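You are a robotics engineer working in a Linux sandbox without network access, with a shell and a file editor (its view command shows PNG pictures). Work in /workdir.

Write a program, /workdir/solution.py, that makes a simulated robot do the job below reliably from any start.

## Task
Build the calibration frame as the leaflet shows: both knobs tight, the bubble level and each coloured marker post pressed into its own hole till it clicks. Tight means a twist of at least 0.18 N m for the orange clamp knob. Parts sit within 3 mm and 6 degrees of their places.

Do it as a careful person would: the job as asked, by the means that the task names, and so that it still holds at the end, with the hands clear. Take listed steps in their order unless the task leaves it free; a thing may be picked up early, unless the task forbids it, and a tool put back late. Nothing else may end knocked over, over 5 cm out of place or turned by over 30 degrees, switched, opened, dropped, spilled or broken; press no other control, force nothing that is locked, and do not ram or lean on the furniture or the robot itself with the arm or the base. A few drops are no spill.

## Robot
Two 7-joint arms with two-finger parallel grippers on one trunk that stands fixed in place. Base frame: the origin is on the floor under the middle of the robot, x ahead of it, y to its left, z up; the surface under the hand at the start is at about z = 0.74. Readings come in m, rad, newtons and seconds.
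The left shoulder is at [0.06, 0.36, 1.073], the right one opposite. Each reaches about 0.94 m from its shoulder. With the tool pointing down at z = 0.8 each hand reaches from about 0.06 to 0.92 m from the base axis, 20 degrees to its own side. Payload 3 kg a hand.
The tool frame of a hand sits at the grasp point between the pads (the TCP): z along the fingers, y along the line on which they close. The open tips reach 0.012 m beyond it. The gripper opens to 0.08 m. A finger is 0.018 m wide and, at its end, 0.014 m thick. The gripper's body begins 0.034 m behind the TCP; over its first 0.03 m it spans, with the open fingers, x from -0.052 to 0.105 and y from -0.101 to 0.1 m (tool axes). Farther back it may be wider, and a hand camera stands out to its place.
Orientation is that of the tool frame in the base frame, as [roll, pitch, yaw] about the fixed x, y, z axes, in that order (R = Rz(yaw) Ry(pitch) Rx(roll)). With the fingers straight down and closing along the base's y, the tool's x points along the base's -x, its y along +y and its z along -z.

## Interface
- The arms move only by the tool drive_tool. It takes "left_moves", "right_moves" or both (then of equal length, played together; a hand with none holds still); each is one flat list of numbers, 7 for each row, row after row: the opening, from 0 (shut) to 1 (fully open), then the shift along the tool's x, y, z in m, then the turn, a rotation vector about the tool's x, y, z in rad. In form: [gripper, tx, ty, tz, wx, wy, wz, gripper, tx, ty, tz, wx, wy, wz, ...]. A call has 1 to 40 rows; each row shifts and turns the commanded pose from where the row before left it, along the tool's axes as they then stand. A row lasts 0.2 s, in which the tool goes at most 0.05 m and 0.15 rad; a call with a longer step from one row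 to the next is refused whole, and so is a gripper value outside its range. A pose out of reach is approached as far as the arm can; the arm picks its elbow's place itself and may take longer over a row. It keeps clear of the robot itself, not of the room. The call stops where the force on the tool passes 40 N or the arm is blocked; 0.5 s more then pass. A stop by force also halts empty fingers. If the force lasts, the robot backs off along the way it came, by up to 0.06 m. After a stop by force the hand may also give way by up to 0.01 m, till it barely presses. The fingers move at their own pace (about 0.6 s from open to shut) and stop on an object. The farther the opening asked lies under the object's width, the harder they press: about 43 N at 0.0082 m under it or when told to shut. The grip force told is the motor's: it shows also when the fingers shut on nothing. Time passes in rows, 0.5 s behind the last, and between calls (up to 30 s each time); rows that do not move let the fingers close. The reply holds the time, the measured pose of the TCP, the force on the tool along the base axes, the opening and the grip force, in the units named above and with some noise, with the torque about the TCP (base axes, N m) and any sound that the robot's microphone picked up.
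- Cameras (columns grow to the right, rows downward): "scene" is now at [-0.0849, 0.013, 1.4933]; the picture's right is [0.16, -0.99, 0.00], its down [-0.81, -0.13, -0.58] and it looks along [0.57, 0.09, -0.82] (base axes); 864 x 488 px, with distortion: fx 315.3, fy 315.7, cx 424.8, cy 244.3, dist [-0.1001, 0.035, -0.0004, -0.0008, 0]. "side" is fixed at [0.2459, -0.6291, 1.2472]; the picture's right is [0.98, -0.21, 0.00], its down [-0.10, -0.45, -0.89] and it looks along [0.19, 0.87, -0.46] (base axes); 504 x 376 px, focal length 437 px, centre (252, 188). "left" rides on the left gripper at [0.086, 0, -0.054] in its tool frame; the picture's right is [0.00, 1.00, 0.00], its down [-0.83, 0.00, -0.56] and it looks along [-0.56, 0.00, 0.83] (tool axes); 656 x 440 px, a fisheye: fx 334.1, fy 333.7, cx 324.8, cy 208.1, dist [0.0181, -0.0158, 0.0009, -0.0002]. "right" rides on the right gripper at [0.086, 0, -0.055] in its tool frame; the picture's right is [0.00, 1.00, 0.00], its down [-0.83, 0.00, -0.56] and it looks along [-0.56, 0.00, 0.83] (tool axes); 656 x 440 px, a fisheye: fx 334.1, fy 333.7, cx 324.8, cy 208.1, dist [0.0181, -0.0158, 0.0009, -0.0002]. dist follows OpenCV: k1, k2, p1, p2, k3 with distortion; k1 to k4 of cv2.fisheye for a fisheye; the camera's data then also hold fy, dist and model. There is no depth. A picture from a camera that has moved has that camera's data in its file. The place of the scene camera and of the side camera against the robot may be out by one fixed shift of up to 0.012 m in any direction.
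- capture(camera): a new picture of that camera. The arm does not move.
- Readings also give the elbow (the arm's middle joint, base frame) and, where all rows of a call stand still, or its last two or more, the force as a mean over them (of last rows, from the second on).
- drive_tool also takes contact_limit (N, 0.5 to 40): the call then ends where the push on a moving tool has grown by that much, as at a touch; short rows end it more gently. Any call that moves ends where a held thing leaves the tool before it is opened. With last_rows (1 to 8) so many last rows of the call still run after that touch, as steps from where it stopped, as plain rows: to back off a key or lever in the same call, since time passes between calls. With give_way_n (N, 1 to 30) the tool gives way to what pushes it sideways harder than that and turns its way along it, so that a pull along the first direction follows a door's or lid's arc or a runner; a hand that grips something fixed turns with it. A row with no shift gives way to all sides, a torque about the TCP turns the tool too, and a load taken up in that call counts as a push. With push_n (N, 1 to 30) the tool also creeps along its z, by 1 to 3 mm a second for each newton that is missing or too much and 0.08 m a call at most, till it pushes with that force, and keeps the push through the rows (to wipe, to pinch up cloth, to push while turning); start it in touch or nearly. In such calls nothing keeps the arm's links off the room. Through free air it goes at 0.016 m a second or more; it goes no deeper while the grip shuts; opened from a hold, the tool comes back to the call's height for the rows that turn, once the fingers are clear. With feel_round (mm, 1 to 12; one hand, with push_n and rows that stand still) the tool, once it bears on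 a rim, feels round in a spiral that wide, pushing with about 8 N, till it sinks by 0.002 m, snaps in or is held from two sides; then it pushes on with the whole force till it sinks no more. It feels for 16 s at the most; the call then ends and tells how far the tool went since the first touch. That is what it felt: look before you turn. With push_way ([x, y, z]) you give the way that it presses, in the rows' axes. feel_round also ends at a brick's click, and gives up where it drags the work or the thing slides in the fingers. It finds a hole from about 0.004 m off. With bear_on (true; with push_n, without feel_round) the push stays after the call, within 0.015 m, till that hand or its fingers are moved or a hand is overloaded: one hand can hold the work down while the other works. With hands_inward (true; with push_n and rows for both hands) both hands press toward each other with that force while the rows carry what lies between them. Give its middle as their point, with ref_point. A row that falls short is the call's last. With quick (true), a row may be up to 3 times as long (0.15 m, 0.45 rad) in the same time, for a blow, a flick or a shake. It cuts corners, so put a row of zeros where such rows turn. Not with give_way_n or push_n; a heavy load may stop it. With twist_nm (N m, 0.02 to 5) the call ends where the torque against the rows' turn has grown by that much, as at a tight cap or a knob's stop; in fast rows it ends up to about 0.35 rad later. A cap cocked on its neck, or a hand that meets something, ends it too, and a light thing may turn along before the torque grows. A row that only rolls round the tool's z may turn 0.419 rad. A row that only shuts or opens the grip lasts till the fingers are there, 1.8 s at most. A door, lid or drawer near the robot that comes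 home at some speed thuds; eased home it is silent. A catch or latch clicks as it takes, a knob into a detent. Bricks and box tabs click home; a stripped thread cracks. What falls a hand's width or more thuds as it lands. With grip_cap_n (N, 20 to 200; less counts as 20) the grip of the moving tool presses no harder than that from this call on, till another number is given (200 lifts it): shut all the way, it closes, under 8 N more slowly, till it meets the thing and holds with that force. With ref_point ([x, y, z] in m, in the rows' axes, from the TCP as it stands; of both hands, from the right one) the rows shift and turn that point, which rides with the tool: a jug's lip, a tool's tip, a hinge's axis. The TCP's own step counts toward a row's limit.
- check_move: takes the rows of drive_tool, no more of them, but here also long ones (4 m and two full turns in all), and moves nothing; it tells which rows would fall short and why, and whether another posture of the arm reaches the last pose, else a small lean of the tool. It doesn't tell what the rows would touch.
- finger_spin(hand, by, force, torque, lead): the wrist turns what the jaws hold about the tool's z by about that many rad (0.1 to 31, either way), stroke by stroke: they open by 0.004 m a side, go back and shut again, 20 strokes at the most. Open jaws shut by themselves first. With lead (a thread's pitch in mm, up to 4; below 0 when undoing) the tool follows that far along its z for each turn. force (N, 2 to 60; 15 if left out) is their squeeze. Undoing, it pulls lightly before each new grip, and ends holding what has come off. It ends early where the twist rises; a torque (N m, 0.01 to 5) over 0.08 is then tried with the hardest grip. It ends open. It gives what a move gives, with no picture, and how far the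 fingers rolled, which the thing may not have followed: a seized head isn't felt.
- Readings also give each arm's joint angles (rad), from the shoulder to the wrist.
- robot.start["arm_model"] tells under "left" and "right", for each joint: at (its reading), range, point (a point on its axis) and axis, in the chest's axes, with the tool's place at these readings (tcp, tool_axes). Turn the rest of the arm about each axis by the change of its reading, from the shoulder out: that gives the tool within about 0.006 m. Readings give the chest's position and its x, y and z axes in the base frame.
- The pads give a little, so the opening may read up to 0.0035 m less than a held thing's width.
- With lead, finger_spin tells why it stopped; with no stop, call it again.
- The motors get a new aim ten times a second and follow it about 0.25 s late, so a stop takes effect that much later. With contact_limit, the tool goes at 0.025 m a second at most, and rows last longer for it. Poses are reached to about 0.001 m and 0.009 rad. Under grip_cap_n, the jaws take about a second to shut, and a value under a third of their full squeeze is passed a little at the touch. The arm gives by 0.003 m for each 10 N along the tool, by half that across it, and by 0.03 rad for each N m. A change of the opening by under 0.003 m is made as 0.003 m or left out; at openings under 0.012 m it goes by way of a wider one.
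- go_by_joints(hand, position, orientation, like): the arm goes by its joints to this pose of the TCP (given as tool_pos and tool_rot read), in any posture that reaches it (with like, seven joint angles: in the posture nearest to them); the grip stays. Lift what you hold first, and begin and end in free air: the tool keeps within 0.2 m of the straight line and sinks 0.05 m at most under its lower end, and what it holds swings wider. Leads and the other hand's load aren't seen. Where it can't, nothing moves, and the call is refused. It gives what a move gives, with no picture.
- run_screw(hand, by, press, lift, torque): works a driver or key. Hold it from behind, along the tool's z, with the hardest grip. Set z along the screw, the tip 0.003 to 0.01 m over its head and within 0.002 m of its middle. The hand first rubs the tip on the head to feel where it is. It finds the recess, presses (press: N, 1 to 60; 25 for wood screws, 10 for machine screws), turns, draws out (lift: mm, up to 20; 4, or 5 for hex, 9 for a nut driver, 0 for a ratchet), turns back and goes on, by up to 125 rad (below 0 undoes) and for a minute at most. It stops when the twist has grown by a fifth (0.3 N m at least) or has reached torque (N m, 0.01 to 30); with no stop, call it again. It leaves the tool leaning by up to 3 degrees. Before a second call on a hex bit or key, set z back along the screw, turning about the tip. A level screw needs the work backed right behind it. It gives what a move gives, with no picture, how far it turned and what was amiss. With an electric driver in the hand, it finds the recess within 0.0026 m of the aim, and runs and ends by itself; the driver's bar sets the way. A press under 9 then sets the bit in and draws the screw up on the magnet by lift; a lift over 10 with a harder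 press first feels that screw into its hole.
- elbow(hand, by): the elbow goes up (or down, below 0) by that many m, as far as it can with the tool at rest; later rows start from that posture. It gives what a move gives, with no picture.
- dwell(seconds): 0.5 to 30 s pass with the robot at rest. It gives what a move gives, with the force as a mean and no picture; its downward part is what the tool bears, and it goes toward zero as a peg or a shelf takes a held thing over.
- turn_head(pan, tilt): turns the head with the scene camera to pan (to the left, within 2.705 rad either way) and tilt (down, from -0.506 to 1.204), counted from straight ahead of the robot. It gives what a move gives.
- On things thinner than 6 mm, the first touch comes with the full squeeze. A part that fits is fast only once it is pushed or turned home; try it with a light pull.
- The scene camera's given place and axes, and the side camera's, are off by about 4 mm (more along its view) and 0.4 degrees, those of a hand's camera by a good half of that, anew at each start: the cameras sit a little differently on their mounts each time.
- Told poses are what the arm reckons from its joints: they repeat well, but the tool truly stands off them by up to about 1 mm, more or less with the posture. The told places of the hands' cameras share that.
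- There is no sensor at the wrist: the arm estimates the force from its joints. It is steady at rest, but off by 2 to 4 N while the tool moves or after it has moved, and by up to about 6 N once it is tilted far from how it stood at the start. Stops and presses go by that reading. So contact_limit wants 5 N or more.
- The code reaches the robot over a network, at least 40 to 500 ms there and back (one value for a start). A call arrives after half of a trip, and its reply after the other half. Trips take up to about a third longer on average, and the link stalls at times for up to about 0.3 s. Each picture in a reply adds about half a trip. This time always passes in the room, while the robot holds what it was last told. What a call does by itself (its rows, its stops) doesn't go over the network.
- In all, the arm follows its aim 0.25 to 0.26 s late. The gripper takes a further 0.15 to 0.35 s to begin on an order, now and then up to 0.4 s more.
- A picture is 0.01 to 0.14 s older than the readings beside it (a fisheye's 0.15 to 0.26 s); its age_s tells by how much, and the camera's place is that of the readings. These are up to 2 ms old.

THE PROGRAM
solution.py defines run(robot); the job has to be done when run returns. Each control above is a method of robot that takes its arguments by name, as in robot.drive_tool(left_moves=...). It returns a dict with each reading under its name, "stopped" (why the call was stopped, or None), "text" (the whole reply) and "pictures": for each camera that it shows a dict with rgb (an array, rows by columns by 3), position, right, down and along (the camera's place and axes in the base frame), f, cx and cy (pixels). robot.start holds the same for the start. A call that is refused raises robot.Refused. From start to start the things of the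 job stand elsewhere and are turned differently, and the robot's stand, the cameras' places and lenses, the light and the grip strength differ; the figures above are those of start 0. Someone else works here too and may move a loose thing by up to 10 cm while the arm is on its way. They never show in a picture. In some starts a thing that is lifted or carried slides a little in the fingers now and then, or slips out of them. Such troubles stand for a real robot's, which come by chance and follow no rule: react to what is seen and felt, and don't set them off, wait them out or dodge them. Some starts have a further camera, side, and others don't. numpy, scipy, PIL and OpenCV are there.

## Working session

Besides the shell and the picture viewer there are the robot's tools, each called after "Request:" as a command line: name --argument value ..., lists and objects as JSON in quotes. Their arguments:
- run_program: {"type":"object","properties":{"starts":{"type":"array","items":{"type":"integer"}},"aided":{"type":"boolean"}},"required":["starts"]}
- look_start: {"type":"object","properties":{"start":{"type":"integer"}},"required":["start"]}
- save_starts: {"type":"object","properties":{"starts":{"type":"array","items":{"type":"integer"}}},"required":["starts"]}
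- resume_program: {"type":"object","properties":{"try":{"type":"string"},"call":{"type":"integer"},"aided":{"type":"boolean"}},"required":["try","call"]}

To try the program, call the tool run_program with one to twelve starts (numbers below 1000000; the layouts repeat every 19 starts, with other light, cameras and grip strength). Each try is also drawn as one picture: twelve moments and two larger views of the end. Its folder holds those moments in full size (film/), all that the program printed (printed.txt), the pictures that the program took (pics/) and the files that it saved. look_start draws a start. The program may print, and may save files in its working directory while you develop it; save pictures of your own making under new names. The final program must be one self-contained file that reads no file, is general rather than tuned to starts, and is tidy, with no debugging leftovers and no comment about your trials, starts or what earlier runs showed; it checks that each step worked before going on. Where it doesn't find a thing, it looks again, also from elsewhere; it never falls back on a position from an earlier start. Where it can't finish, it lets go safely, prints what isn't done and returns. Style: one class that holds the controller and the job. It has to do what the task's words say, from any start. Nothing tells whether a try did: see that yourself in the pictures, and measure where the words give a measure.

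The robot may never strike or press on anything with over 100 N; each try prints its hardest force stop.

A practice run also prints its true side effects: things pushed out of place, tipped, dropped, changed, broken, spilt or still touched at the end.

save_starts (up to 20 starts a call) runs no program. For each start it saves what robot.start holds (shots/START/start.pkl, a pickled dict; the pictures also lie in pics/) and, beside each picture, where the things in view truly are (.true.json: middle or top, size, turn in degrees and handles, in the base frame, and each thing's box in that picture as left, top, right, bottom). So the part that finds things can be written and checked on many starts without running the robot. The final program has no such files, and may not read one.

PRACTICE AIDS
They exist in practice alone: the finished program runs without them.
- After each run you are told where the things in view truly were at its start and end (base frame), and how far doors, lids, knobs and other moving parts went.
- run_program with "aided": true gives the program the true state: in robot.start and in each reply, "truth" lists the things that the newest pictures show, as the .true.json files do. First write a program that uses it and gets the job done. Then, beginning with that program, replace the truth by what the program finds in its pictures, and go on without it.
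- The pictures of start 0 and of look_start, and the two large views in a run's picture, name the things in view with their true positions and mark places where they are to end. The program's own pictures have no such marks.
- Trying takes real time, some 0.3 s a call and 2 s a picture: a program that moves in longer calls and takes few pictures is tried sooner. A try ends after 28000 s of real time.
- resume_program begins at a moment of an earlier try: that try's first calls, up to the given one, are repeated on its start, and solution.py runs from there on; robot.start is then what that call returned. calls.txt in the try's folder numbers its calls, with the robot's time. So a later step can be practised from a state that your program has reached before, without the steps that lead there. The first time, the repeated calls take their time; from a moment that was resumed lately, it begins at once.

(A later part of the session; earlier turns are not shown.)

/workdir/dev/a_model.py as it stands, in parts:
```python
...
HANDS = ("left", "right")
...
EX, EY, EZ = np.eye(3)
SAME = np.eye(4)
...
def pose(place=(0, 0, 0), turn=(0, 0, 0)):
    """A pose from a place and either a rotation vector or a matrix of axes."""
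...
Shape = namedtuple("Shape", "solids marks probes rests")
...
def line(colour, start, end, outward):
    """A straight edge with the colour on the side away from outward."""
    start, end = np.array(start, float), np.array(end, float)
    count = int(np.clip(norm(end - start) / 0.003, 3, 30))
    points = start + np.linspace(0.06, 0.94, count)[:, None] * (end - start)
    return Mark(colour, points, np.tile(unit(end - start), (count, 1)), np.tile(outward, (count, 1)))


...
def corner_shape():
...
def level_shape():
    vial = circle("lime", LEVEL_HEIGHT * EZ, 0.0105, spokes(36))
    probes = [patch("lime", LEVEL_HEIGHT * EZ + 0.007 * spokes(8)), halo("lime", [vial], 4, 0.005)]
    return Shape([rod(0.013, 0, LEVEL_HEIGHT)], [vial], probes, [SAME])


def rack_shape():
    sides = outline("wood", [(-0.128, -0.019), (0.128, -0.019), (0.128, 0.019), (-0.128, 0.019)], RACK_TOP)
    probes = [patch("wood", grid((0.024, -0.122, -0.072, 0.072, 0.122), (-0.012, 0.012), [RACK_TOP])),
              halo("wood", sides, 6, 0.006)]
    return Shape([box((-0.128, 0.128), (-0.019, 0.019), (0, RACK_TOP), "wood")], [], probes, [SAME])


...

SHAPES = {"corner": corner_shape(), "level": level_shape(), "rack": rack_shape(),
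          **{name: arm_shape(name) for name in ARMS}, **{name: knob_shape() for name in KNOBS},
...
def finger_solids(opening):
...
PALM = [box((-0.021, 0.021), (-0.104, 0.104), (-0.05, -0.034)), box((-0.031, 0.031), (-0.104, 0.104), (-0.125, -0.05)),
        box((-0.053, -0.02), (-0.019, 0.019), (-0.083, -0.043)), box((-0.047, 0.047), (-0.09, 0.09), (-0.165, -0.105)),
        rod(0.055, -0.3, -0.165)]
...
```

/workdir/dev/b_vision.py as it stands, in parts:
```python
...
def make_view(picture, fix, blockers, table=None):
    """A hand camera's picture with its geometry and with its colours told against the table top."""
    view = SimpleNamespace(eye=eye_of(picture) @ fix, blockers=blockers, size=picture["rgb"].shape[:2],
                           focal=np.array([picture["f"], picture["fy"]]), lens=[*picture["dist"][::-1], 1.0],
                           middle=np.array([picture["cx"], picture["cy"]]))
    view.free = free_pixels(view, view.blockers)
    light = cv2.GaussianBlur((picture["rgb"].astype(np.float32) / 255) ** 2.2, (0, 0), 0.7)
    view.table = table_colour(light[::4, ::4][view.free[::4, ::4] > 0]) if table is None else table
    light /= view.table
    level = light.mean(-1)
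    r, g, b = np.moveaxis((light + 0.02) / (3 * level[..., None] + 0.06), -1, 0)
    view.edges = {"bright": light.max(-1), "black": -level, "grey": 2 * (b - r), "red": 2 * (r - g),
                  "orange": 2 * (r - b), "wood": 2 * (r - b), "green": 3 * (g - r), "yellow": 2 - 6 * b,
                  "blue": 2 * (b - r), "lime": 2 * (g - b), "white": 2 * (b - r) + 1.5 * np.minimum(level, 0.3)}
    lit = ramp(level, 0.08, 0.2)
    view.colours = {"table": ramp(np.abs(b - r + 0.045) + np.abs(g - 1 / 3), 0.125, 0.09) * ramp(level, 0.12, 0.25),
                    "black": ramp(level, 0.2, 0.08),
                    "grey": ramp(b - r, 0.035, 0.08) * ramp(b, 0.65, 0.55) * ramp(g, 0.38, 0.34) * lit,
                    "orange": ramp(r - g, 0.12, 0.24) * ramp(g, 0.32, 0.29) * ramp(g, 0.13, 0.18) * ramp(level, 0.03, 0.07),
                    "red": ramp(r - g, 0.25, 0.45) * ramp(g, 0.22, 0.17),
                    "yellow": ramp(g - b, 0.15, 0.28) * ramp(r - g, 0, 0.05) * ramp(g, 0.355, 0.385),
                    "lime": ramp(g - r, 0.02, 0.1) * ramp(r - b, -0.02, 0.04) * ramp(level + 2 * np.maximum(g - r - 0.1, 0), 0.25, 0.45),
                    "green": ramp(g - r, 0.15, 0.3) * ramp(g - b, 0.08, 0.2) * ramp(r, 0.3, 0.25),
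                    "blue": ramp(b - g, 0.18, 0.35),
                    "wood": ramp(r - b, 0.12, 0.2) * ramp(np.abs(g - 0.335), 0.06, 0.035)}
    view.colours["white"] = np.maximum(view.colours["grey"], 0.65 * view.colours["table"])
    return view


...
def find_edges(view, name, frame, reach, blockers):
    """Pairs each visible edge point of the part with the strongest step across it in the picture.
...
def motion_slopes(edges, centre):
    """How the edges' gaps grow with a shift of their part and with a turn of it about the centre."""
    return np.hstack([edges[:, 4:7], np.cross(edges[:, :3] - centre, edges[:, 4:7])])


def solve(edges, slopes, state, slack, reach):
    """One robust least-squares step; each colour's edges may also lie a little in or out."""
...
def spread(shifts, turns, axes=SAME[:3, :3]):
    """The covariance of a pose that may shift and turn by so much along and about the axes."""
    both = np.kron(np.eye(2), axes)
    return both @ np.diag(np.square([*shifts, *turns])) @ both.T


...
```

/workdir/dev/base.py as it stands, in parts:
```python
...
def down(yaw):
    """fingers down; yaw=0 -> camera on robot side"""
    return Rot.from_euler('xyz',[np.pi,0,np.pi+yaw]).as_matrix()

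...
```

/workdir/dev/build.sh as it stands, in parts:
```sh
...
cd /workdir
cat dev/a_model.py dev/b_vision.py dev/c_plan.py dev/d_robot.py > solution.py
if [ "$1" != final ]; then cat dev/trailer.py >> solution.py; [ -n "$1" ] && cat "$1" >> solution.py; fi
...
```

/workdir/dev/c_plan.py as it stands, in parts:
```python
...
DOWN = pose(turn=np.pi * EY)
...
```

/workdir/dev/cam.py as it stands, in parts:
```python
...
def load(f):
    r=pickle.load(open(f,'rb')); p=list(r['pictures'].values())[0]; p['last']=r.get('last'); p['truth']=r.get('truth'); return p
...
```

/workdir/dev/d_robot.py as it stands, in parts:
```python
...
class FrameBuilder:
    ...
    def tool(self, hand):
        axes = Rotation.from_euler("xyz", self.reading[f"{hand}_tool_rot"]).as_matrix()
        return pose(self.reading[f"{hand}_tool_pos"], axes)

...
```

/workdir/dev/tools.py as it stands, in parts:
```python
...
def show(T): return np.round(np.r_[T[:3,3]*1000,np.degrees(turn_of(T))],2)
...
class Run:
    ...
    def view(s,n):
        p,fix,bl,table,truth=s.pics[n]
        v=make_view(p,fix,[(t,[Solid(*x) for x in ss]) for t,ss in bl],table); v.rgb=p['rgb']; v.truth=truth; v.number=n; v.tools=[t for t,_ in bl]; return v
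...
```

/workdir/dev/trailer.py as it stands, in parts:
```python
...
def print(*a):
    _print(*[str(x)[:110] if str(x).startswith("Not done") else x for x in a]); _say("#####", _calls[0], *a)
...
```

```bash
cd /workdir; sed -n 330,530p dev/d_robot.py; cat dev/trailer.py; cat dev/tools.py; cat dev/t14.py dev/t15.py dev/t12.py dev/t11.py
```

```text
    def sink_by_feel(self, name, hand):
        """Lowers an arm, a knob or the level, feeling round wherever it bears on a rim."""
        floor, slack = (0.004, 0.0035) if name in KNOBS else (0.0, 0.004)
        for _ in range(4):
            if self.lower(hand, self.aim(name, floor - 0.001)[2, 3]) < slack + 0.001:
                return
            self.drive(hand, [STILL] * 10, push_n=12 if name in ARMS else 8, feel_round=5 if name in ARMS else 4,
                       push_way=(-self.tool(hand)[2, :3]).tolist())
        self.fail(hand, self.aim(name), f"the {name} does not go down onto its seat")

    def sink_by_sight(self, name, hand):
        """Lowers a post into its hole. Where its pin lands on the bar, the picture tells how far off it is."""
        for attempt in range(6):
            if self.lower(hand, self.aim(name)[2, 3]) < 0.0045 or self.snapped:
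                return
            view, tool = self.look(hand), self.tool(hand)
            standing = tool @ self.load.frame
            standing = moved(standing, (TABLE + BAR_TOP - standing[2, 3]) * EZ)
            slack = spread((0.002, 0.002, 0.0003), (0.02, 0.02, 0.001))
            score, frame = best_fit([view], name, [standing], {}, slack=slack, centre=standing[:3, 3])
            if score > 0.2:
                self.load.frame = inverse(tool) @ frame
                self.update({name: frame})
            self.track(view, self.bases(name))
            self.nudge(hand, 0.004 * EZ)
            self.settle(hand, moved(self.aim(name, PIN + 0.003), 0.001 * (attempt > 0) * spokes(4)[attempt % 4]))
        self.fail(hand, self.aim(name), f"the {name} does not find its hole")

    def fit_held(self, name):
        """Fits the held part, lets go of it and checks it by sight."""
        hand, grip, entry = self.load.hand, self.load.grip, entry_height(name)
        if name in ARMS:
            outside = unit(self.seat(name)[:3, 0] - self.scene.poses["corner"][:3, :2].sum(1))
            self.travel(hand, moved(self.aim(name, entry + 0.03), 0.045 * outside), descend=False)
        else:
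            self.travel(hand, self.aim(name, entry + 0.018))
        view = self.look(hand)
        if self.measure_load([view]) > 0.02 and name not in POSTS:
            return self.set_aside(name)
        self.track(view, self.bases(name))
        self.move(hand, moved(self.aim(name), (self.height(hand) - self.aim(name)[2, 3]) * EZ), 0.02)
        self.settle(hand, self.aim(name, entry + 0.004))
        self.snapped = False
        (self.sink_by_sight if name in POSTS else self.sink_by_feel)(name, hand)
        self.update({name: self.seat(name)})
        self.scene.fitted.append(name)
        self.load = None
        if name in KNOBS:
            self.nudge(hand, -0.0005 * EZ)
            self.strokes(hand, FIRST_STROKES)
        elif name not in ARMS:
            self.press(hand, 24)
        self.let_go(hand, grip.opening)
        if (name in POSTS or name == "level") and not self.snapped:
            self.press_from_above(name, hand)
        self.confirm(name, hand)

    def press_from_above(self, name, hand):
        """Presses a part that has not clicked yet with the shut fingertips."""
        top = carry(self.seat(name), cloud(name)[:, 2].max() * EZ)
        tool = moved(self.tool(hand), top - carry(self.tool(hand), 0.012 * EZ))
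        self.jaws(hand, 0)
        self.settle(hand, moved(tool, 0.008 * EZ))
        self.lower(hand, tool[2, 3])
        self.press(hand, 30)
        self.nudge(hand, 0.03 * EZ, 0.015)
        self.jaws(hand, 0.05)

    def confirm(self, name, hand):
        view = self.look(hand)
        self.track(view, self.bases(name))
        score, frame = seated_fit([view], name, self.seat(name), self.scene.poses)
        if score < EXPECTED:
            raise RuntimeError(f"the {name} does not show on its seat")
        self.update({name: frame})

    # ------------------------------------------------------------ the knobs

    def strokes(self, hand, count):
        """Grips a knob, turns it, lets go and turns back, so many times; tells the last stroke's twist."""
        width = grips_of("first knob")[0].width
        step = np.array([0, 0, PITCH / (2 * np.pi), 0, 0, 1]) * STROKE / 3
        forth, back = [(0, *STILL)] + [(0, *step)] * 3, [(width + 0.008, *STILL)] + [(width + 0.008, *-step)] * 3
        if self.play(hand, (forth + back) * (count - 1) + forth, grip_cap_n=45) or not self.holds(hand, width):
            raise RuntimeError("the jaws lost the knob")
        twist = self.reading[f"{hand}_ft_torque"][2]
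        self.jaws(hand, width + 0.008)
        twist -= self.reading[f"{hand}_ft_torque"][2]
        self.play(hand, back[1:])
        return twist

    def tighten(self):
        """One hand holds the frame by its long arm while the other screws both knobs tight."""
        cost, holder, hold, tools = plan_tightening(self.scene)
        if np.isinf(cost):
            raise RuntimeError("the hands can't hold the frame and turn the knobs where it stands")
        turner, grip = OTHER[holder], grips_of("first knob")[0]
        self.park(turner)
        self.travel(holder, moved(self.scene.poses["long arm"] @ hold, HOVER * EZ), grip.opening)
        self.track(self.look(holder), self.bases("level"))
        self.close_on(holder, self.scene.poses["long arm"] @ hold, grips_of("long arm")[0])
        for knob in [knob for knob in KNOBS if knob not in self.tight]:
            self.travel(turner, moved(self.seat(knob) @ tools[knob], HOVER * EZ), grip.opening)
            self.track(self.look(turner), self.bases(knob))
            self.close_on(turner, self.seat(knob) @ tools[knob], grip)
            self.strokes(turner, int(2 * np.pi * THREAD / PITCH / STROKE) - FIRST_STROKES)
            twists = []
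            while len(twists) < 5 or np.mean(twists[-5:]) < TIGHT:
                if len(twists) > 45:
                    raise RuntimeError(f"the {knob} does not get tight")
                twists.append(self.strokes(turner, 1))
            self.tight.append(knob)
            self.let_go(turner, grip.opening)
            self.confirm(knob, turner)
        self.park(turner)
        self.let_go(holder, grip.opening)

    # ------------------------------------------------------------ the job

    def open_points(self):
        fitted = self.scene.fitted if self.scene else []
        return ([f"the {name} is not fitted" for name in PARTS if name not in fitted]
                + [f"the {knob} is not tight" for knob in KNOBS if knob not in self.tight])

    def advance(self):
        """Does the next thing that the leaflet's order and the state of the table call for."""
        scene = self.scene
        for name in ("corner", *PARTS):
            if name not in scene.poses:
                raise RuntimeError(f"the {name} is not to be seen")
        if scene.site is None:
            scene.site = scene.poses["corner"] if scene.fitted else plan_site(scene)[1]
            if scene.site is None:
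                raise RuntimeError("there is no room to build the frame")
        for name in PARTS:
            if name not in scene.fitted and in_the_way(scene, name, scene.site, 0.011):
                return self.set_aside(name)
        if not scene.fitted and gap_between(scene.poses["corner"], scene.site) > 0.012:
            plan = plan_carry(scene, "corner", picks_of(scene, "corner"), scene.site)
            if np.isinf(plan.cost):
                raise RuntimeError("neither hand can bring the corner piece to its place")
            return self.take("corner", plan) and self.put_down(scene.site)
        if set(KNOBS) <= set(scene.fitted) and len(self.tight) < len(KNOBS):
            return self.tighten()
        name = next(name for name in PARTS if name not in scene.fitted)
        plan = plan_fit(scene, name)
        if np.isinf(plan.cost):
            return self.set_aside(name)
        return self.take(name, plan) and self.fit_held(name)

    def free_hands(self):
        """Lets go of the work, lays a held part down and takes both hands up."""
        for hand in HANDS:
            if not (self.load and self.load.hand == hand):
                self.jaws(hand, max(self.openings[hand], min(self.reading[f"{hand}_opening"] + PLAY, WIDEST), 0.033))
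            if self.height(hand) < TABLE + 0.12:
                self.nudge(hand, 0.04 * EZ, 0.01)
        if self.load:
            self.park(OTHER[self.load.hand])
            self.set_aside(self.load.name)

    def run(self):
        surveyed, setbacks = False, 0
        for _ in range(120):
            try:
                if not surveyed:
                    if self.scene:
                        self.free_hands()
                    self.survey()
                    if not self.open_points():
                        return
                    surveyed = True
                self.advance()
                surveyed = bool(self.open_points())
            except (RuntimeError, self.robot.Refused) as setback:
                print(f"Setback: {setback}.")
                surveyed, setbacks = False, setbacks + 1
                if setbacks > SETBACKS:
                    break
        self.give_up()

    def give_up(self):
        """Sets down whatever is still held, clears the hands and says what is left to do."""
        with suppress(RuntimeError, self.robot.Refused):
            if self.load:
                self.lower(self.load.hand, TABLE + 0.015, 0.005)
                self.let_go(self.load.hand, self.load.grip.opening)
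            self.free_hands()
            for hand in HANDS:
                self.park(hand)
        print("Not done: " + "; ".join(self.open_points() or ["the last check"]) + ".")


def run(robot):
    FrameBuilder(robot).run()


# ======== development trailer
import pickle as _pk, time as _tm, traceback as _tb
_L = []
_STOP = globals().get("_STOP", {})
def _say(*a):
    _L.append(" ".join(str(x) for x in a))
def _f(v):
    if isinstance(v, np.ndarray):
        if v.shape == (4, 4): return "<%s y%.0f t%.0f>" % (np.round(v[:3, 3] * 1000, 1).tolist(), np.degrees(yaw_of(v)), np.degrees(np.arccos(min(1, abs(v[2, 2])))))
        return str(np.round(v, 4).tolist())
    if isinstance(v, (float, np.floating)): return "%.4f" % v
    if isinstance(v, Plan): return "plan(%.1f %s %s w%s)" % (v.cost, v.picker, v.placer, v.grip.width)
    if isinstance(v, (str, int, bool, type(None), np.bool_)): return str(v)
    return "."
_depth = [0]; _calls = [0]; _pics = []; _events = []
def _wrap(name, enter):
    old = getattr(FrameBuilder, name)
    def new(self, *a, **k):
        head = " " * _depth[0] + name + "(" + ",".join(_f(x) for x in a) + ")"
        if enter: _say("%d %.0fs" % (_calls[0], self.reading["time"]), head)
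        _depth[0] += 1
        try: r = old(self, *a, **k)
        finally: _depth[0] -= 1
        if not enter:
            h = a[0] if a and isinstance(a[0], str) and a[0] in HANDS else None
            x = "" if not h else " z=%.1f F=%s o=%.1f g=%s" % (1000 * (self.height(h) - TABLE), self.reading[h + "_ft_force"], 1000 * self.reading[h + "_opening"], self.reading[h + "_finger_force"])
            if name == "strokes":
                if _L[-1].startswith("  tw"): _L[-1] += " %.2f" % r
                else: _say("  tw %.2f" % r)
            else: _say("%d" % _calls[0], head, "->", _f(r), x)
        return r
    setattr(FrameBuilder, name, new)
for _n in "survey take hand_over put_down set_aside fit_held press_from_above confirm tighten free_hands give_up".split(): _wrap(_n, True)
for _n in "lower press measure_load strokes close_on".split(): _wrap(_n, False)
_fit = fit; _quiet = [False]
def fit(views, parts, others, *a, **k):
    r = _fit(views, parts, others, *a, **k)
    if len(views) <= 2:
        n = list(parts)[0]; d = (carry(r[1][n], middle_of(n)) - carry(parts[n], middle_of(n))) * 1000
        _say("      fit p%d" % views[0].number, "+".join(x[:6] for x in parts), "%.2f" % r[0], np.round(d, 1).tolist(), np.round(np.degrees(turn_of(r[1][n] @ inverse(parts[n]))), 1).tolist())
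        _events.append(([v.number for v in views], parts, dict(others), a, k, r))
    return r
_mv = make_view
def make_view(picture, fix, blockers, table=None):
    v = _mv(picture, fix, blockers, table); v.number = len(_pics)
    _pics.append((picture, fix, [(t, [tuple(x) for x in s]) for t, s in blockers], table, _truth[0]))
    return v
_truth = [None]; _states = []
SETBACKS = 2
class _Robot:
    def __init__(s, r): s.r = r; s.start = r.start; s.Refused = r.Refused
    def __getattr__(s, name):
        def call(**k):
            _calls[0] += 1
            r = getattr(s.r, name)(**k)
            if r.get("truth"): _truth[0] = r["truth"]
            if name != "capture": _states.append((_calls[0], name, k, {a: b for a, b in r.items() if a not in ("pictures", "truth")}))
            ex = [l.split("; the commanded")[0] for l in r["text"].split("\n") if not l.startswith(("time", "left", "right", "chest", "head", "stops so")) and "changed by as much" not in l]
            if name != "capture" and ex: _say("   !", _calls[0], ex)
            return r
        return call
_print = print
def print(*a):
    _print(*[str(x)[:110] if str(x).startswith("Not done") else x for x in a]); _say("#####", _calls[0], *a)
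def run(robot):
    b = FrameBuilder(_Robot(robot)); t = _tm.time()
    try:
        globals().get("_main", lambda b: b.run())(b)
    except Exception:
        print(_tb.format_exc()[-900:])
    finally:
        _print("calls", _calls[0], "pics", len(_pics), "sim %.0f real %.0f cpu %.0f" % (b.reading["time"], _tm.time() - t, _tm.process_time()), "asides", sum("set_aside" in l for l in _L))
        open("log.txt", "w").write("\n".join(_L) + "\n")
        _pk.dump(_states, open("states.pkl", "wb"))
        _pk.dump((_pics, _events, b.scene and vars(b.scene), b.fixes, b.table_colours), open("data.pkl", "wb"))
import glob,pickle,sys
src=''.join(open('/workdir/dev/'+f).read() for f in sorted(__import__('os').listdir('/workdir/dev')) if f[1]=='_' and f[0] in 'abcd' and f.endswith('.py'))
exec(src)
np.set_printoptions(precision=4,suppress=True,linewidth=200)
def mount_of(start,h):
    p=start['pictures'][h]; told=pose(p['position'],np.stack([p[k] for k in ('right','down','along')],1))
    return inverse(pose(start[h+'_tool_pos'],Rotation.from_euler('xyz',start[h+'_tool_rot']).as_matrix()))@told
def lv(f,mount,fix=np.eye(4)):
    r=pickle.load(open(f,'rb')); h,p=list(r['pictures'].items())[0]
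    v=make_view(p,fix,[(eye_of(p)@inverse(mount),PALM[:2]+finger_solids(r['last'][h+'_opening']))]); v.rgb=p['rgb']; v.truth=r.get('truth'); return v
def gam(im,g=0.6): return (255*(im/255.)**g).astype('uint8')
def sheet(ims,n,f):
    ims=list(ims)
    while len(ims)%n: ims.append(ims[0]*0)
    cv2.imwrite('/workdir/pics/'+f+'.png',np.vstack([np.hstack(ims[i:i+n]) for i in range(0,len(ims),n)])[:,:,::-1])
def draw(v,items,k=2,blockers=[]):
    im=cv2.resize(gam(v.rgb),None,fx=k,fy=k,interpolation=cv2.INTER_CUBIC)
    for name,T in items:
        e=find_edges(v,name,T,2,[(t,SHAPES[n].solids) for n,t in items if n!=name]+blockers)
        for u,w in zip(project(v,e[:,:3]),e[:,7]):
            cv2.circle(im,tuple(int(round(x)) for x in (u+0.5)*k-0.5),1,(255,0,255) if w>0.15 else (0,255,255),-1)
    return np.ascontiguousarray(im[::-1,::-1])
def show(T): return np.round(np.r_[T[:3,3]*1000,np.degrees(turn_of(T))],2)
def survey_of(n,fix=None):
    st,out=pickle.load(open(glob.glob('/workdir/runs/019_start%d/survey.pkl'%n)[0],'rb')); vs=[]; truth={}
    for h,p,last,t in out:
        v=make_view(p,np.eye(4) if fix is None else fix[h],[(eye_of(p)@inverse(mount_of(st,h)),PALM[:2]+finger_solids(last[h+'_opening']))]); v.rgb=p['rgb']; v.side=h; vs.append(v)
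        for x in t: truth[x['name'],tuple(x['centre'])]=x
    return vs,list(truth.values())
def true_poses(truth):
    out={}; k=0
    for t in truth:
        n,c,a=t['name'],np.array(t['centre']),np.radians(t['yaw'])
        base=flat(c[0],c[1],TABLE,a)
        if 'corner' in n: out['corner']=base@pose((-0.0305,-0.0305,0))
        elif 'frame arm' in n: out[n.split()[0]+' arm']=base@pose((-(ARMS[n.split()[0]+' arm'][0]+BAR_START)/2,0,0))
        elif 'knob' in n and k<2: out[list(KNOBS)[k]]=base; k+=1
        elif 'level' in n: out['level']=base
        elif 'post' in n:
            m=n.split()[0]+' post'
            out[m]=flat(c[0],c[1],c[2]-POSTS[m][2]/2) if t['tilt']<20 else flat(c[0],c[1],TABLE,a+np.pi)@pose((-POSTS[m][2]/2,0,0))@SHAPES[m].rests[0]
        elif 'calibration' in n: out['leaflet']=flat(c[0],c[1],TABLE,a+np.pi/2)@pose((-0.0965,0,0))@SHAPES['leaflet'].rests[0]
    if 'blue post' in out: out['rack']=flat(out['blue post'][0,3]-0.048,out['blue post'][1,3],TABLE)
    return out
class Run:
    def __init__(s,tag):
        s.dir=glob.glob('/workdir/runs/%s'%tag)[0]
        s.pics,s.events,s.scene,s.fixes,s.tables=pickle.load(open(s.dir+'/data.pkl','rb'))
    def view(s,n):
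        p,fix,bl,table,truth=s.pics[n]
        v=make_view(p,fix,[(t,[Solid(*x) for x in ss]) for t,ss in bl],table); v.rgb=p['rgb']; v.truth=truth; v.number=n; v.tools=[t for t,_ in bl]; return v
    def fits(s,n): return [e for e in s.events if n in e[0]]
    def best(s,n):
        out={}
        for e in s.fits(n):
            for name,T in e[5][1].items():
                if name not in out or e[5][0]>out[name][0]: out[name]=(e[5][0],T)
        return out
    def im(s,n,k=1.5,crop=None):
        v=s.view(n); im=draw(v,[(a,b[1]) for a,b in s.best(n).items()],k)
        cv2.putText(im,'p%d'%n,(10,30),0,1,(255,255,255),2)
        return im
exec(open('/workdir/dev/tools.py').read())
ims=[]
for s,ns in ((2,(35,36)),(3,(37,38)),(6,(65,)),(6,(68,)),(8,(35,36))):
    r=Run('023_start%d'%s); e=[e for e in r.fits(ns[0]) if 'post' in list(e[1])[0]][0]; name=list(e[1])[0]; T=e[1][name]
    vs=[r.view(n) for n in e[0]]
    tr=[x for x in (vs[-1].truth or []) if name.split()[0] in x['name']]
    print(s,ns,name,[round(float(shown(vs,p,T[None])[0]),2) for p in SHAPES[name].probes],(1000*carry(T,POSTS[name][2]/2*EZ)).round(1),tr and (tr[0]['centre'],tr[0]['tilt']))
    for v in vs:
        c=colour_of(name)
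        a=np.dstack([v.colours[c],v.colours['grey'],1-v.free])*255
        ims.append(np.ascontiguousarray(a.astype('uint8')[::-1,::-1][0:300,203:453]))
sheet(ims,4,'v')
exec(open('/workdir/dev/tools.py').read())
ims=[]
for tag,n in (('023_start2',1),('023_start8',1),('023_start3',7)):
    r=Run(tag); h='left' if n<5 else 'right'; p=list(r.pics[n]); p[1]=r.fixes[h]; r.pics[n]=tuple(p); v=r.view(n); T=v.tools[n//5]; k=7
    im=cv2.resize(gam(v.rgb,0.5),None,fx=k,fy=k,interpolation=cv2.INTER_CUBIC)
    for s in (-1,1):
        P=carry(T,grid((-0.009,0.009),(s*0.04,s*0.05),(-0.005,0.012)))
        for u in project(v,P): cv2.circle(im,tuple(int(round(x)) for x in (u+0.5)*k-0.5),3,(255,0,255),-1)
    row=[]
    for s in (1,-1):
        u=(project(v,carry(T,(0.0,s*0.046,0.002)))*k).astype(int); row.append(im[u[1]-300:u[1]+280,u[0]-230:u[0]+230][::-1,::-1])
    ims.append(np.vstack(row))
sheet(ims,3,'v')
exec(open('/workdir/dev/tools.py').read())
for s in (1,2,4,5):
    r=Run('022_start%d'%s); seen=set()
    for e in r.events:
        n=e[0][0]
        if len(e[1])==3 and n not in seen:
            seen.add(n); v=r.view(n); P=e[2]|e[5][1]; out={}
            for name in e[1]:
                sc,T=best_fit([v],name,[P[name]],P); out[name]=(sc,T)
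            c=out['corner'][1]
            print(s,n,'corner %.2f'%out['corner'][0],*['%s %.2f d=%.2f %s'%(a[:5],out[a][0],np.degrees(wrap(yaw_of(out[a][1])-yaw_of(c)-ARMS[a][1])),(1000*carry(inverse(c@seat_of(a))@out[a][1],(0.053,0,0))-(53,0,0)).round(1)[:2]) for a in ARMS])
        name=list(e[1])[0]
        if (name in KNOBS or name=='level') and 'centre' in e[4] and (n,0) not in seen:
            seen.add((n,0)); v=r.view(n); sc,P=fit([v],e[1],e[2],*e[3],**e[4]); print('      ',name,n,'%.2f'%sc,(1000*(P[name]-e[1][name])[:3,3]).round(1))
exec(open('/workdir/dev/tools.py').read())
for d in sorted(glob.glob('/workdir/runs/%s_start*'%sys.argv[1])):
    r=Run(d.split('/')[-1]); st=pickle.load(open(d+'/states.pkl','rb')); hist={}
    g=max(max(x[3]['left_finger_force'],x[3]['right_finger_force']) for x in st)
    for n,p in enumerate(r.pics):
        t=p[4] or []
        c=[x for x in t if 'corner' in x['name']]
        if not c: continue
        C=true_poses(c)['corner']
        for x in t:
            if 'knob' in x['name'] and x['centre'][2]>0.765:
                loc=carry(inverse(C),x['centre']); k=int(loc[1]>loc[0])
                row=(round(x['centre'][2]*1000-740),int((x['yaw']-c[0]['yaw'])%360))
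                h=hist.setdefault(k,[])
                if not h or h[-1][0]!=row[0] or abs(h[-1][1]-row[1])>1: h.append(row)
    print(d[-7:],'g=%.0f'%g,*['k%d %s total %d'%(k+1,h,([a for a in h if a[0]>50][-1][1]-h[-1][1])%360) for k,h in sorted(hist.items())])
```

```bash
cd /workdir; ls shots | wc -l; ls shots | head -30 | tr '\n' ' '; ls runs | tail -30 | tr '\n' ' '; nproc; free -g; python dev/t15.py
```

```text
19
0 1 10 11 12 13 14 15 16 17 18 2 3 4 5 6 7 8 9 013_start0 014_start0 015_start0 016_start0 017_start0 018_start0 019_start0 019_start1 019_start10 019_start11 019_start2 019_start3 019_start4 019_start5 019_start6 019_start7 019_start8 019_start9 020_start0 021_start0 022_start1 022_start2 022_start4 022_start5 023_start2 023_start3 023_start6 023_start7 023_start8 023_start9 2
               total        used        free      shared  buff/cache   available
Mem:               3           0           3           0           0           3
Swap:              0           0           0
```

View /workdir/pics/v.png

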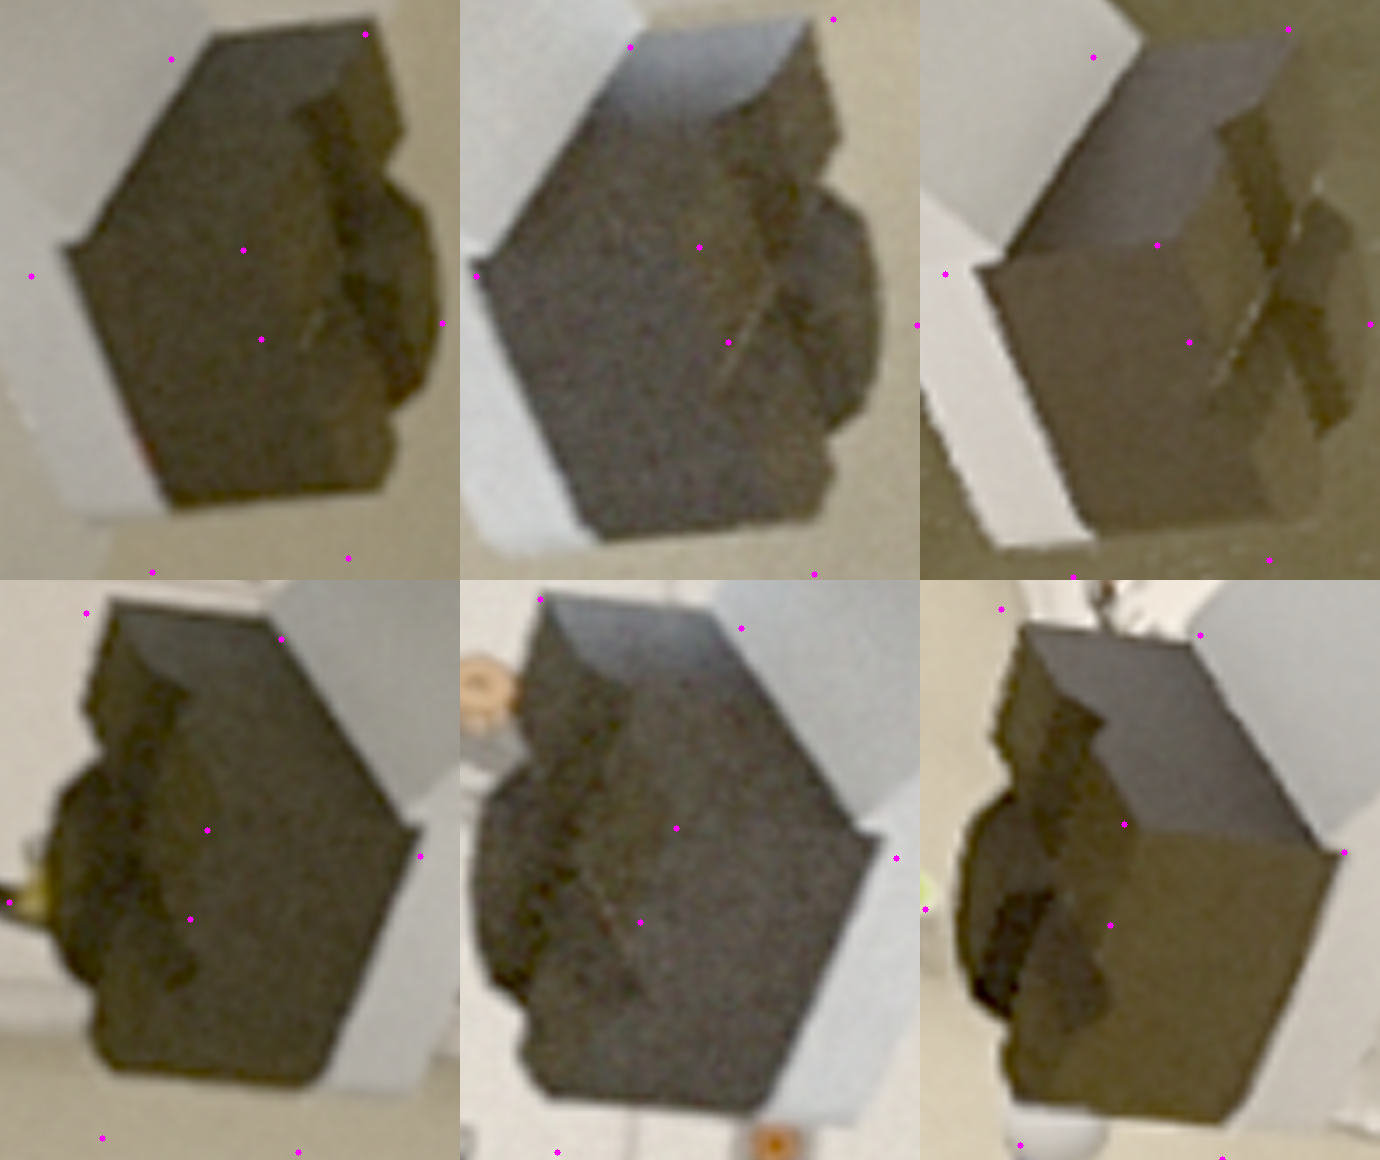

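```bash
cd /workdir; python - <<'E'
import re
p='dev/a_model.py'; s=open(p).read()
s=s.replace('''SHAPES = {"corner": corner_shape(), "level": level_shape(), "rack": rack_shape(),''','''def pads_shape():
    """The edges of the dark pads of a wide open hand, in the tool's frame turned upside down."""
    marks = []
    for side in (-1, 1):
        flip = np.array([1, side, 1])
        for start, end, outward in (((-0.0085, 0.0490, 0.004), (-0.0085, 0.0490, -0.008), EY),
                                    ((0.007, 0.0485, 0.0055), (-0.006, 0.0485, 0.0055), EY),
                                    ((-0.0085, 0.0430, -0.0095), (-0.0085, 0.0480, -0.0095), -EZ)):
            marks.append(line("dark", flip * start, flip * end, flip * outward))
    return Shape([], marks, [], [])


SHAPES = {"corner": corner_shape(), "level": level_shape(), "rack": rack_shape(), "pads": pads_shape(),''')
open(p,'w').write(s)
p='dev/b_vision.py'; s=open(p).read()
s=s.replace('''    view.edges = {"bright": light.max(-1), "black": -level, "grey"''','''    view.edges = {"bright": light.max(-1), "black": -level, "dark": -np.sqrt(level), "grey"''')
open(p,'w').write(s)
E
cat > dev/t16.py <<'E'
exec(open('/workdir/dev/tools.py').read())
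# gather samples: (view with survey fix or none, tool)
S=[]
for d in sorted(glob.glob('/workdir/runs/02[23]_start*')):
    r=Run(d.split('/')[-1])
    for k,h in enumerate(HANDS):
        n=5*k+1; p=list(r.pics[n]); p[1]=r.fixes[h]; r.pics[n]=tuple(p); v=r.view(n); v.tool=v.tools[k]; v.tag=d[-10:]+h[0]; v.fix=r.fixes[h]; v.blockers=[]; S.append(v)
ims=[]
for v in S:
    T=v.tool@DOWN; st=np.zeros(6); eye=v.eye
    for reach in (14,8,4,2):
        e=find_edges(v,'pads',T,reach,[])
        sl=-motion_slopes(e,v.eye[:3,3])@np.kron(np.eye(2),v.eye[:3,:3])
        st,good=solve(e,sl,st,spread((0.003,0.003,0.004),[0.0005]*3),reach)
        v.eye=eye@pose(st[:3],st[3:])
    e=find_edges(v,'pads',T,2,[])
    print(v.tag,show(v.fix),(st[:3]*1000).round(2),'good %.2f'%good.mean(),e[:,3].round(1))
E
python dev/t16.py
```

```text
022_start1l [-0.84 -0.13  1.87  0.12  0.1   0.07] [0.76 0.08 1.7 ] good 1.00 [-0.2 -0.4 -0.3 -0.3  0.7  0.7  0.7  0.6  0.3  0.2  0.2  0.3  0.1 -0.   0.   0.1  0.1  0.2  0.2  1.2  1.2  1. ]
022_start1r [ 0.06  0.37  1.07 -0.2   0.07 -0.05] [ 0.63  1.11 -0.4 ] good 1.00 [ 0.1  0.1 -0.1 -0.1  0.3  0.4  0.4  0.4  1.1  0.8  0.6 -0.2 -0.2 -0.2  0.1  0.5  0.5  0.5  0.4  0.4  0.3  0.4]
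022_start2l [ 0.84 -0.73  0.13 -0.04  0.31 -0.09] [ 0.59 -0.27  1.05] good 1.00 [-0.2  0.  -0.1 -0.1  0.5  0.5  0.5  0.4  1.   0.7  0.8 -0.3 -0.2 -0.2  0.1  0.4  0.5  0.7  0.6  0.9  0.6  0.3]
022_start2r [-0.67  1.74  1.71 -0.18  0.11  0.  ] [ 0.8  -0.46 -0.06] good 1.00 [ 0.1 -0.3 -0.3 -0.2  0.5  0.6  0.7  0.6  1.   1.   0.9 -0.2 -0.3  0.1  0.1  0.5  0.4  0.5  0.5  0.8  0.5  0.5]
022_start4l [-0.83  1.42 -5.82  0.09  0.2  -0.29] [ 0.1   0.35 -0.32] good 1.00 [-0.4 -0.3 -0.3 -0.3  0.7  0.7  0.7  0.7  0.9  0.6  0.6 -0.2 -0.4  0.1 -0.1  0.5  0.5  0.5  0.5  1.3  0.9  0.7]
022_start4r [ 0.95  2.58 -0.58 -0.1   0.13 -0.31] [-0.27  0.82 -1.11] good 1.00 [-0.4 -0.4 -0.1 -0.1  0.6  0.8  0.6  0.7  0.8  0.6  0.6 -0.2 -0.  -0.2  0.   0.5  0.6  0.5  0.5  1.   1.   0.9]
022_start5l [-0.12  0.26  1.38 -0.13  0.27  0.21] [-0.21  0.36  0.23] good 1.00 [-0.1 -0.3 -0.1 -0.1  0.7  0.6  0.5  0.7  0.9  0.6  0.7 -0.6 -0.2 -0.   0.1  0.5  0.6  0.5  0.5  1.   0.9  0.7]
022_start5r [-2.76  0.09  0.36 -0.16  0.11 -0.07] [ 0.15  1.58 -0.01] good 1.00 [-0.3 -0.3 -0.2 -0.1  0.6  0.6  0.6  0.7  0.8  0.6  0.5 -0.2 -0.1 -0.1  0.   0.4  0.5  0.5  0.6  0.8  0.8  0.9]
023_start2l [ 1.17 -0.98  0.45 -0.06  0.24 -0.07] [ 0.82 -0.04  0.72] good 1.00 [-0.1  0.1  0.  -0.   0.5  0.4  0.5  0.3  1.   0.8  0.8 -0.4 -0.2 -0.2  0.1  0.5  0.5  0.6  0.6  0.9  0.6  0.3]
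023_start2r [-0.68  1.49  1.44 -0.23  0.12  0.02] [ 1.21 -0.22  0.27] good 1.00 [-0.2 -0.3 -0.1 -0.   0.5  0.6  0.6  0.5  1.2  1.1  0.9 -0.2 -0.2  0.1  0.1  0.5  0.4  0.5  0.6  0.7  0.6  0.5]
023_start3l [ 0.24  0.82  3.36 -0.14 -0.03 -0.08] [ 0.62 -0.    0.16] good 1.00 [-0.   0.  -0.1  0.   0.6  0.4  0.5  0.4  0.9  0.6  1.  -0.  -0.4 -0.1 -0.   0.5  0.6  0.6  0.7  0.7  0.7  0.5]
023_start3r [-0.77 -0.87  2.87 -0.44  0.11 -0.04] [-0.17 -0.08 -0.57] good 1.00 [-0.5 -0.3 -0.   0.2  0.4  0.6  0.4  0.5  0.9  0.9  0.8 -0.1 -0.1  0.  -0.   0.4  0.6  0.6  0.6  0.5  0.5  0.5]
023_start6l [-0.45  0.13 -4.69 -0.18 -0.06  0.24] [-0.91 -0.4  -0.59] good 0.91 [-0.  -0.1 -0.1 -0.   0.4  0.4  0.4  0.5  1.2  1.1  1.1 -0.  -0.1 -0.1 -0.1  0.3  0.3  0.4  0.6  1.9 -2.5  0.7]
023_start6r [-2.4  -0.12  4.95 -0.05  0.07  0.09] [-1.1   1.25 -0.3 ] good 1.00 [ 0.  -0.2 -0.5 -0.2  0.4  0.6  0.6  0.7  0.8  0.5  0.5 -0.2 -0.1  0.   0.1  0.4  0.4  0.5  0.5  0.7  0.7  0.7]
023_start7l [-0.39  1.82  6.06 -0.14  0.02 -0.13] [-1.25  0.07  0.49] good 1.00 [-0.1 -0.1  0.  -0.1  0.5  0.5  0.5  0.3  1.1  1.2  0.1 -0.2 -0.   0.1  0.1  0.1  0.3  0.4  0.5  0.9  0.7  0.4]
023_start7r [-2.36  2.65 -2.82 -0.24 -0.06  0.17] [-0.87  0.96 -0.54] good 1.00 [-0.6 -0.4 -0.6 -0.2  0.7  0.7  0.8  0.9  0.6  0.5  0.4 -0.  -0.   0.1 -0.1  0.5  0.4  0.4  0.2  1.3  1.3  1.3]
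023_start8l [ 1.09  1.66  6.96 -0.06  0.12 -0.2 ] [-0.54  0.76  1.29] good 1.00 [-0.  -0.1  0.1  0.   0.5  0.4  0.5  0.4  1.   1.   0.6 -0.5 -0.2 -0.   0.   0.4  0.5  0.6  0.7  0.6  0.5  0.4]
023_start8r [-2.7   1.67 -1.36 -0.19  0.24  0.17] [1.4  1.43 0.27] good 1.00 [-0.7 -0.5 -0.5 -0.3  0.6  0.8  0.8  0.8  0.8  0.7  0.5 -0.2 -0.1 -0.  -0.1  0.4  0.5  0.5  0.6  0.9  1.   1. ]
023_start9l [-3.16  0.29 -1.16  0.16  0.08 -0.22] [-0.2   0.72  0.81] good 1.00 [-0.2 -0.1 -0.1 -0.1  0.8  1.   0.8  0.8  0.5  0.5  0.5  0.1 -0.1 -0.2  0.   0.2  0.5  0.5  0.8  1.1  1.1  0.8]
023_start9r [ 1.96 -0.06 -2.59 -0.07  0.1   0.26] [ 0.15  1.43 -0.42] good 0.95 [-0.8 -0.3 -0.2  0.3  0.3  0.5  0.4  0.5  1.4  1.2  0.7 -0.4 -0.4  0.2 -0.2  0.3  0.3  0.5  0.5  1.   0.8 -0.4]
```

Request:
save_starts --starts '[19,20,21,22,23,24,25,26,27,28,29,30,31,32,33,34,35,36,37,38]'

```text
shots/19: start.pkl, pics/000_scene.true.json, pics/000_right.true.json, pics/000_left.true.json, pics/000_side.true.json
shots/20: start.pkl, pics/000_scene.true.json, pics/000_right.true.json, pics/000_left.true.json, pics/000_side.true.json
shots/21: start.pkl, pics/000_scene.true.json, pics/000_right.true.json, pics/000_left.true.json, pics/000_side.true.json
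shots/22: start.pkl, pics/000_scene.true.json, pics/000_right.true.json, pics/000_left.true.json, pics/000_side.true.json
shots/23: start.pkl, pics/000_scene.true.json, pics/000_right.true.json, pics/000_left.true.json, pics/000_side.true.json
shots/24: start.pkl, pics/000_scene.true.json, pics/000_right.true.json, pics/000_left.true.json, pics/000_side.true.json
shots/25: start.pkl, pics/000_scene.true.json, pics/000_right.true.json, pics/000_left.true.json, pics/000_side.true.json
shots/26: start.pkl, pics/000_scene.true.json, pics/000_right.true.json, pics/000_left.true.json, pics/000_side.true.json
shots/27: start.pkl, pics/000_scene.true.json, pics/000_right.true.json, pics/000_left.true.json, pics/000_side.true.json
shots/28: start.pkl, pics/000_scene.true.json, pics/000_right.true.json, pics/000_left.true.json, pics/000_side.true.json
shots/29: start.pkl, pics/000_scene.true.json, pics/000_right.true.json, pics/000_left.true.json, pics/000_side.true.json
shots/30: start.pkl, pics/000_scene.true.json, pics/000_right.true.json, pics/000_left.true.json, pics/000_side.true.json
shots/31: start.pkl, pics/000_scene.true.json, pics/000_right.true.json, pics/000_left.true.json, pics/000_side.true.json
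shots/32: start.pkl, pics/000_scene.true.json, pics/000_right.true.json, pics/000_left.true.json, pics/000_side.true.json
shots/33: start.pkl, pics/000_scene.true.json, pics/000_right.true.json, pics/000_left.true.json, pics/000_side.true.json
shots/34: start.pkl, pics/000_scene.true.json, pics/000_right.true.json, pics/000_left.true.json, pics/000_side.true.json
shots/35: start.pkl, pics/000_scene.true.json, pics/000_right.true.json, pics/000_left.true.json, pics/000_side.true.json
shots/36: start.pkl, pics/000_scene.true.json, pics/000_right.true.json, pics/000_left.true.json, pics/000_side.true.json
shots/37: start.pkl, pics/000_scene.true.json, pics/000_right.true.json, pics/000_left.true.json, pics/000_side.true.json
shots/38: start.pkl, pics/000_scene.true.json, pics/000_right.true.json, pics/000_left.true.json, pics/000_side.true.json
```

Request:
save_starts --starts '[39,40,41,42,43,44,45,46,47,48,49,50,51,52,53,54,55,56,57,58]'

```text
shots/39: start.pkl, pics/000_scene.true.json, pics/000_right.true.json, pics/000_left.true.json, pics/000_side.true.json
shots/40: start.pkl, pics/000_scene.true.json, pics/000_right.true.json, pics/000_left.true.json, pics/000_side.true.json
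shots/41: start.pkl, pics/000_scene.true.json, pics/000_right.true.json, pics/000_left.true.json, pics/000_side.true.json
shots/42: start.pkl, pics/000_scene.true.json, pics/000_right.true.json, pics/000_left.true.json, pics/000_side.true.json
shots/43: start.pkl, pics/000_scene.true.json, pics/000_right.true.json, pics/000_left.true.json, pics/000_side.true.json
shots/44: start.pkl, pics/000_scene.true.json, pics/000_right.true.json, pics/000_left.true.json, pics/000_side.true.json
shots/45: start.pkl, pics/000_scene.true.json, pics/000_right.true.json, pics/000_left.true.json, pics/000_side.true.json
shots/46: start.pkl, pics/000_scene.true.json, pics/000_right.true.json, pics/000_left.true.json, pics/000_side.true.json
shots/47: start.pkl, pics/000_scene.true.json, pics/000_right.true.json, pics/000_left.true.json, pics/000_side.true.json
shots/48: start.pkl, pics/000_scene.true.json, pics/000_right.true.json, pics/000_left.true.json, pics/000_side.true.json
shots/49: start.pkl, pics/000_scene.true.json, pics/000_right.true.json, pics/000_left.true.json, pics/000_side.true.json
shots/50: start.pkl, pics/000_scene.true.json, pics/000_right.true.json, pics/000_left.true.json, pics/000_side.true.json
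shots/51: start.pkl, pics/000_scene.true.json, pics/000_right.true.json, pics/000_left.true.json, pics/000_side.true.json
shots/52: start.pkl, pics/000_scene.true.json, pics/000_right.true.json, pics/000_left.true.json, pics/000_side.true.json
shots/53: start.pkl, pics/000_scene.true.json, pics/000_right.true.json, pics/000_left.true.json, pics/000_side.true.json
shots/54: start.pkl, pics/000_scene.true.json, pics/000_right.true.json, pics/000_left.true.json, pics/000_side.true.json
shots/55: start.pkl, pics/000_scene.true.json, pics/000_right.true.json, pics/000_left.true.json, pics/000_side.true.json
shots/56: start.pkl, pics/000_scene.true.json, pics/000_right.true.json, pics/000_left.true.json, pics/000_side.true.json
shots/57: start.pkl, pics/000_scene.true.json, pics/000_right.true.json, pics/000_left.true.json, pics/000_side.true.json
shots/58: start.pkl, pics/000_scene.true.json, pics/000_right.true.json, pics/000_left.true.json, pics/000_side.true.json
```

```bash
cd /workdir; sed -i 's/middle=np.array(\[picture\["cx"\], picture\["cy"\]\]))/middle=np.array([picture["cx"], picture["cy"]]) - 0.5)/' dev/b_vision.py; grep -n 'picture\["cx"\]' dev/b_vision.py
cat > dev/t17.py <<'E'
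exec(open('/workdir/dev/tools.py').read())
out=[];res=[]
for d in sorted(glob.glob('/workdir/shots/*'),key=lambda x:int(x.split('/')[-1])):
    st=pickle.load(open(d+'/start.pkl','rb'))
    for h in HANDS:
        tool=pose(st[h+'_tool_pos'],Rotation.from_euler('xyz',st[h+'_tool_rot']).as_matrix())
        v=make_view(st['pictures'][h],SAME,[(tool,PALM[:2]+finger_solids(0.08))]); v.blockers=[]
        T=tool@DOWN; s=np.zeros(6); eye=v.eye
        for reach in (24,14,8,4,2):
            e=find_edges(v,'pads',T,reach,[])
            sl=-motion_slopes(e,v.eye[:3,3])@np.kron(np.eye(2),v.eye[:3,:3])
            s,good=solve(e,sl,s,spread((0.003,0.003,0.005),[0.0005,0.0005,0.004]),reach)
            v.eye=eye@pose(s[:3],s[3:])
        e=find_edges(v,'pads',T,2,[])
        if good.mean()>0.85 and len(e)==22: out.append(s); res.append(e[:,3])
        else: print(d,h,good.mean(),len(e),(s[:3]*1000).round(1))
out=np.array(out); print(len(out),'mean',out.mean(0)*1000,'sd',out.std(0)*1000,'max',np.abs(out).max(0)*1000); print(np.median(res,0).round(2)); print(np.std(res,0).round(2))
print(out[0::2].mean(0)*1000,out[1::2].mean(0)*1000)
E
python dev/t17.py
```

```text
61:                           middle=np.array([picture["cx"], picture["cy"]]) - 0.5)
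118 mean [-0.2119  0.9166  0.1412 -0.0037 -0.0023 -0.205 ] sd [1.4629 1.4821 2.9946 0.0041 0.0088 1.1248] max [3.6784 4.9608 9.5911 0.0133 0.0269 2.812 ]
[-0.27 -0.22 -0.15 -0.06  0.51  0.56  0.57  0.57  0.77  0.67  0.6  -0.26 -0.17 -0.06  0.03  0.42  0.49  0.51  0.53  0.89  0.73  0.66]
[0.23 0.2  0.18 0.16 0.19 0.19 0.18 0.19 0.61 0.57 0.41 0.25 0.19 0.16 0.13 0.46 0.16 0.18 0.2  0.52 0.46 0.51]
[-0.4301  0.4435  0.4911 -0.0022 -0.0045 -0.4   ] [ 0.0064  1.3898 -0.2087 -0.0052 -0.     -0.01  ]
```

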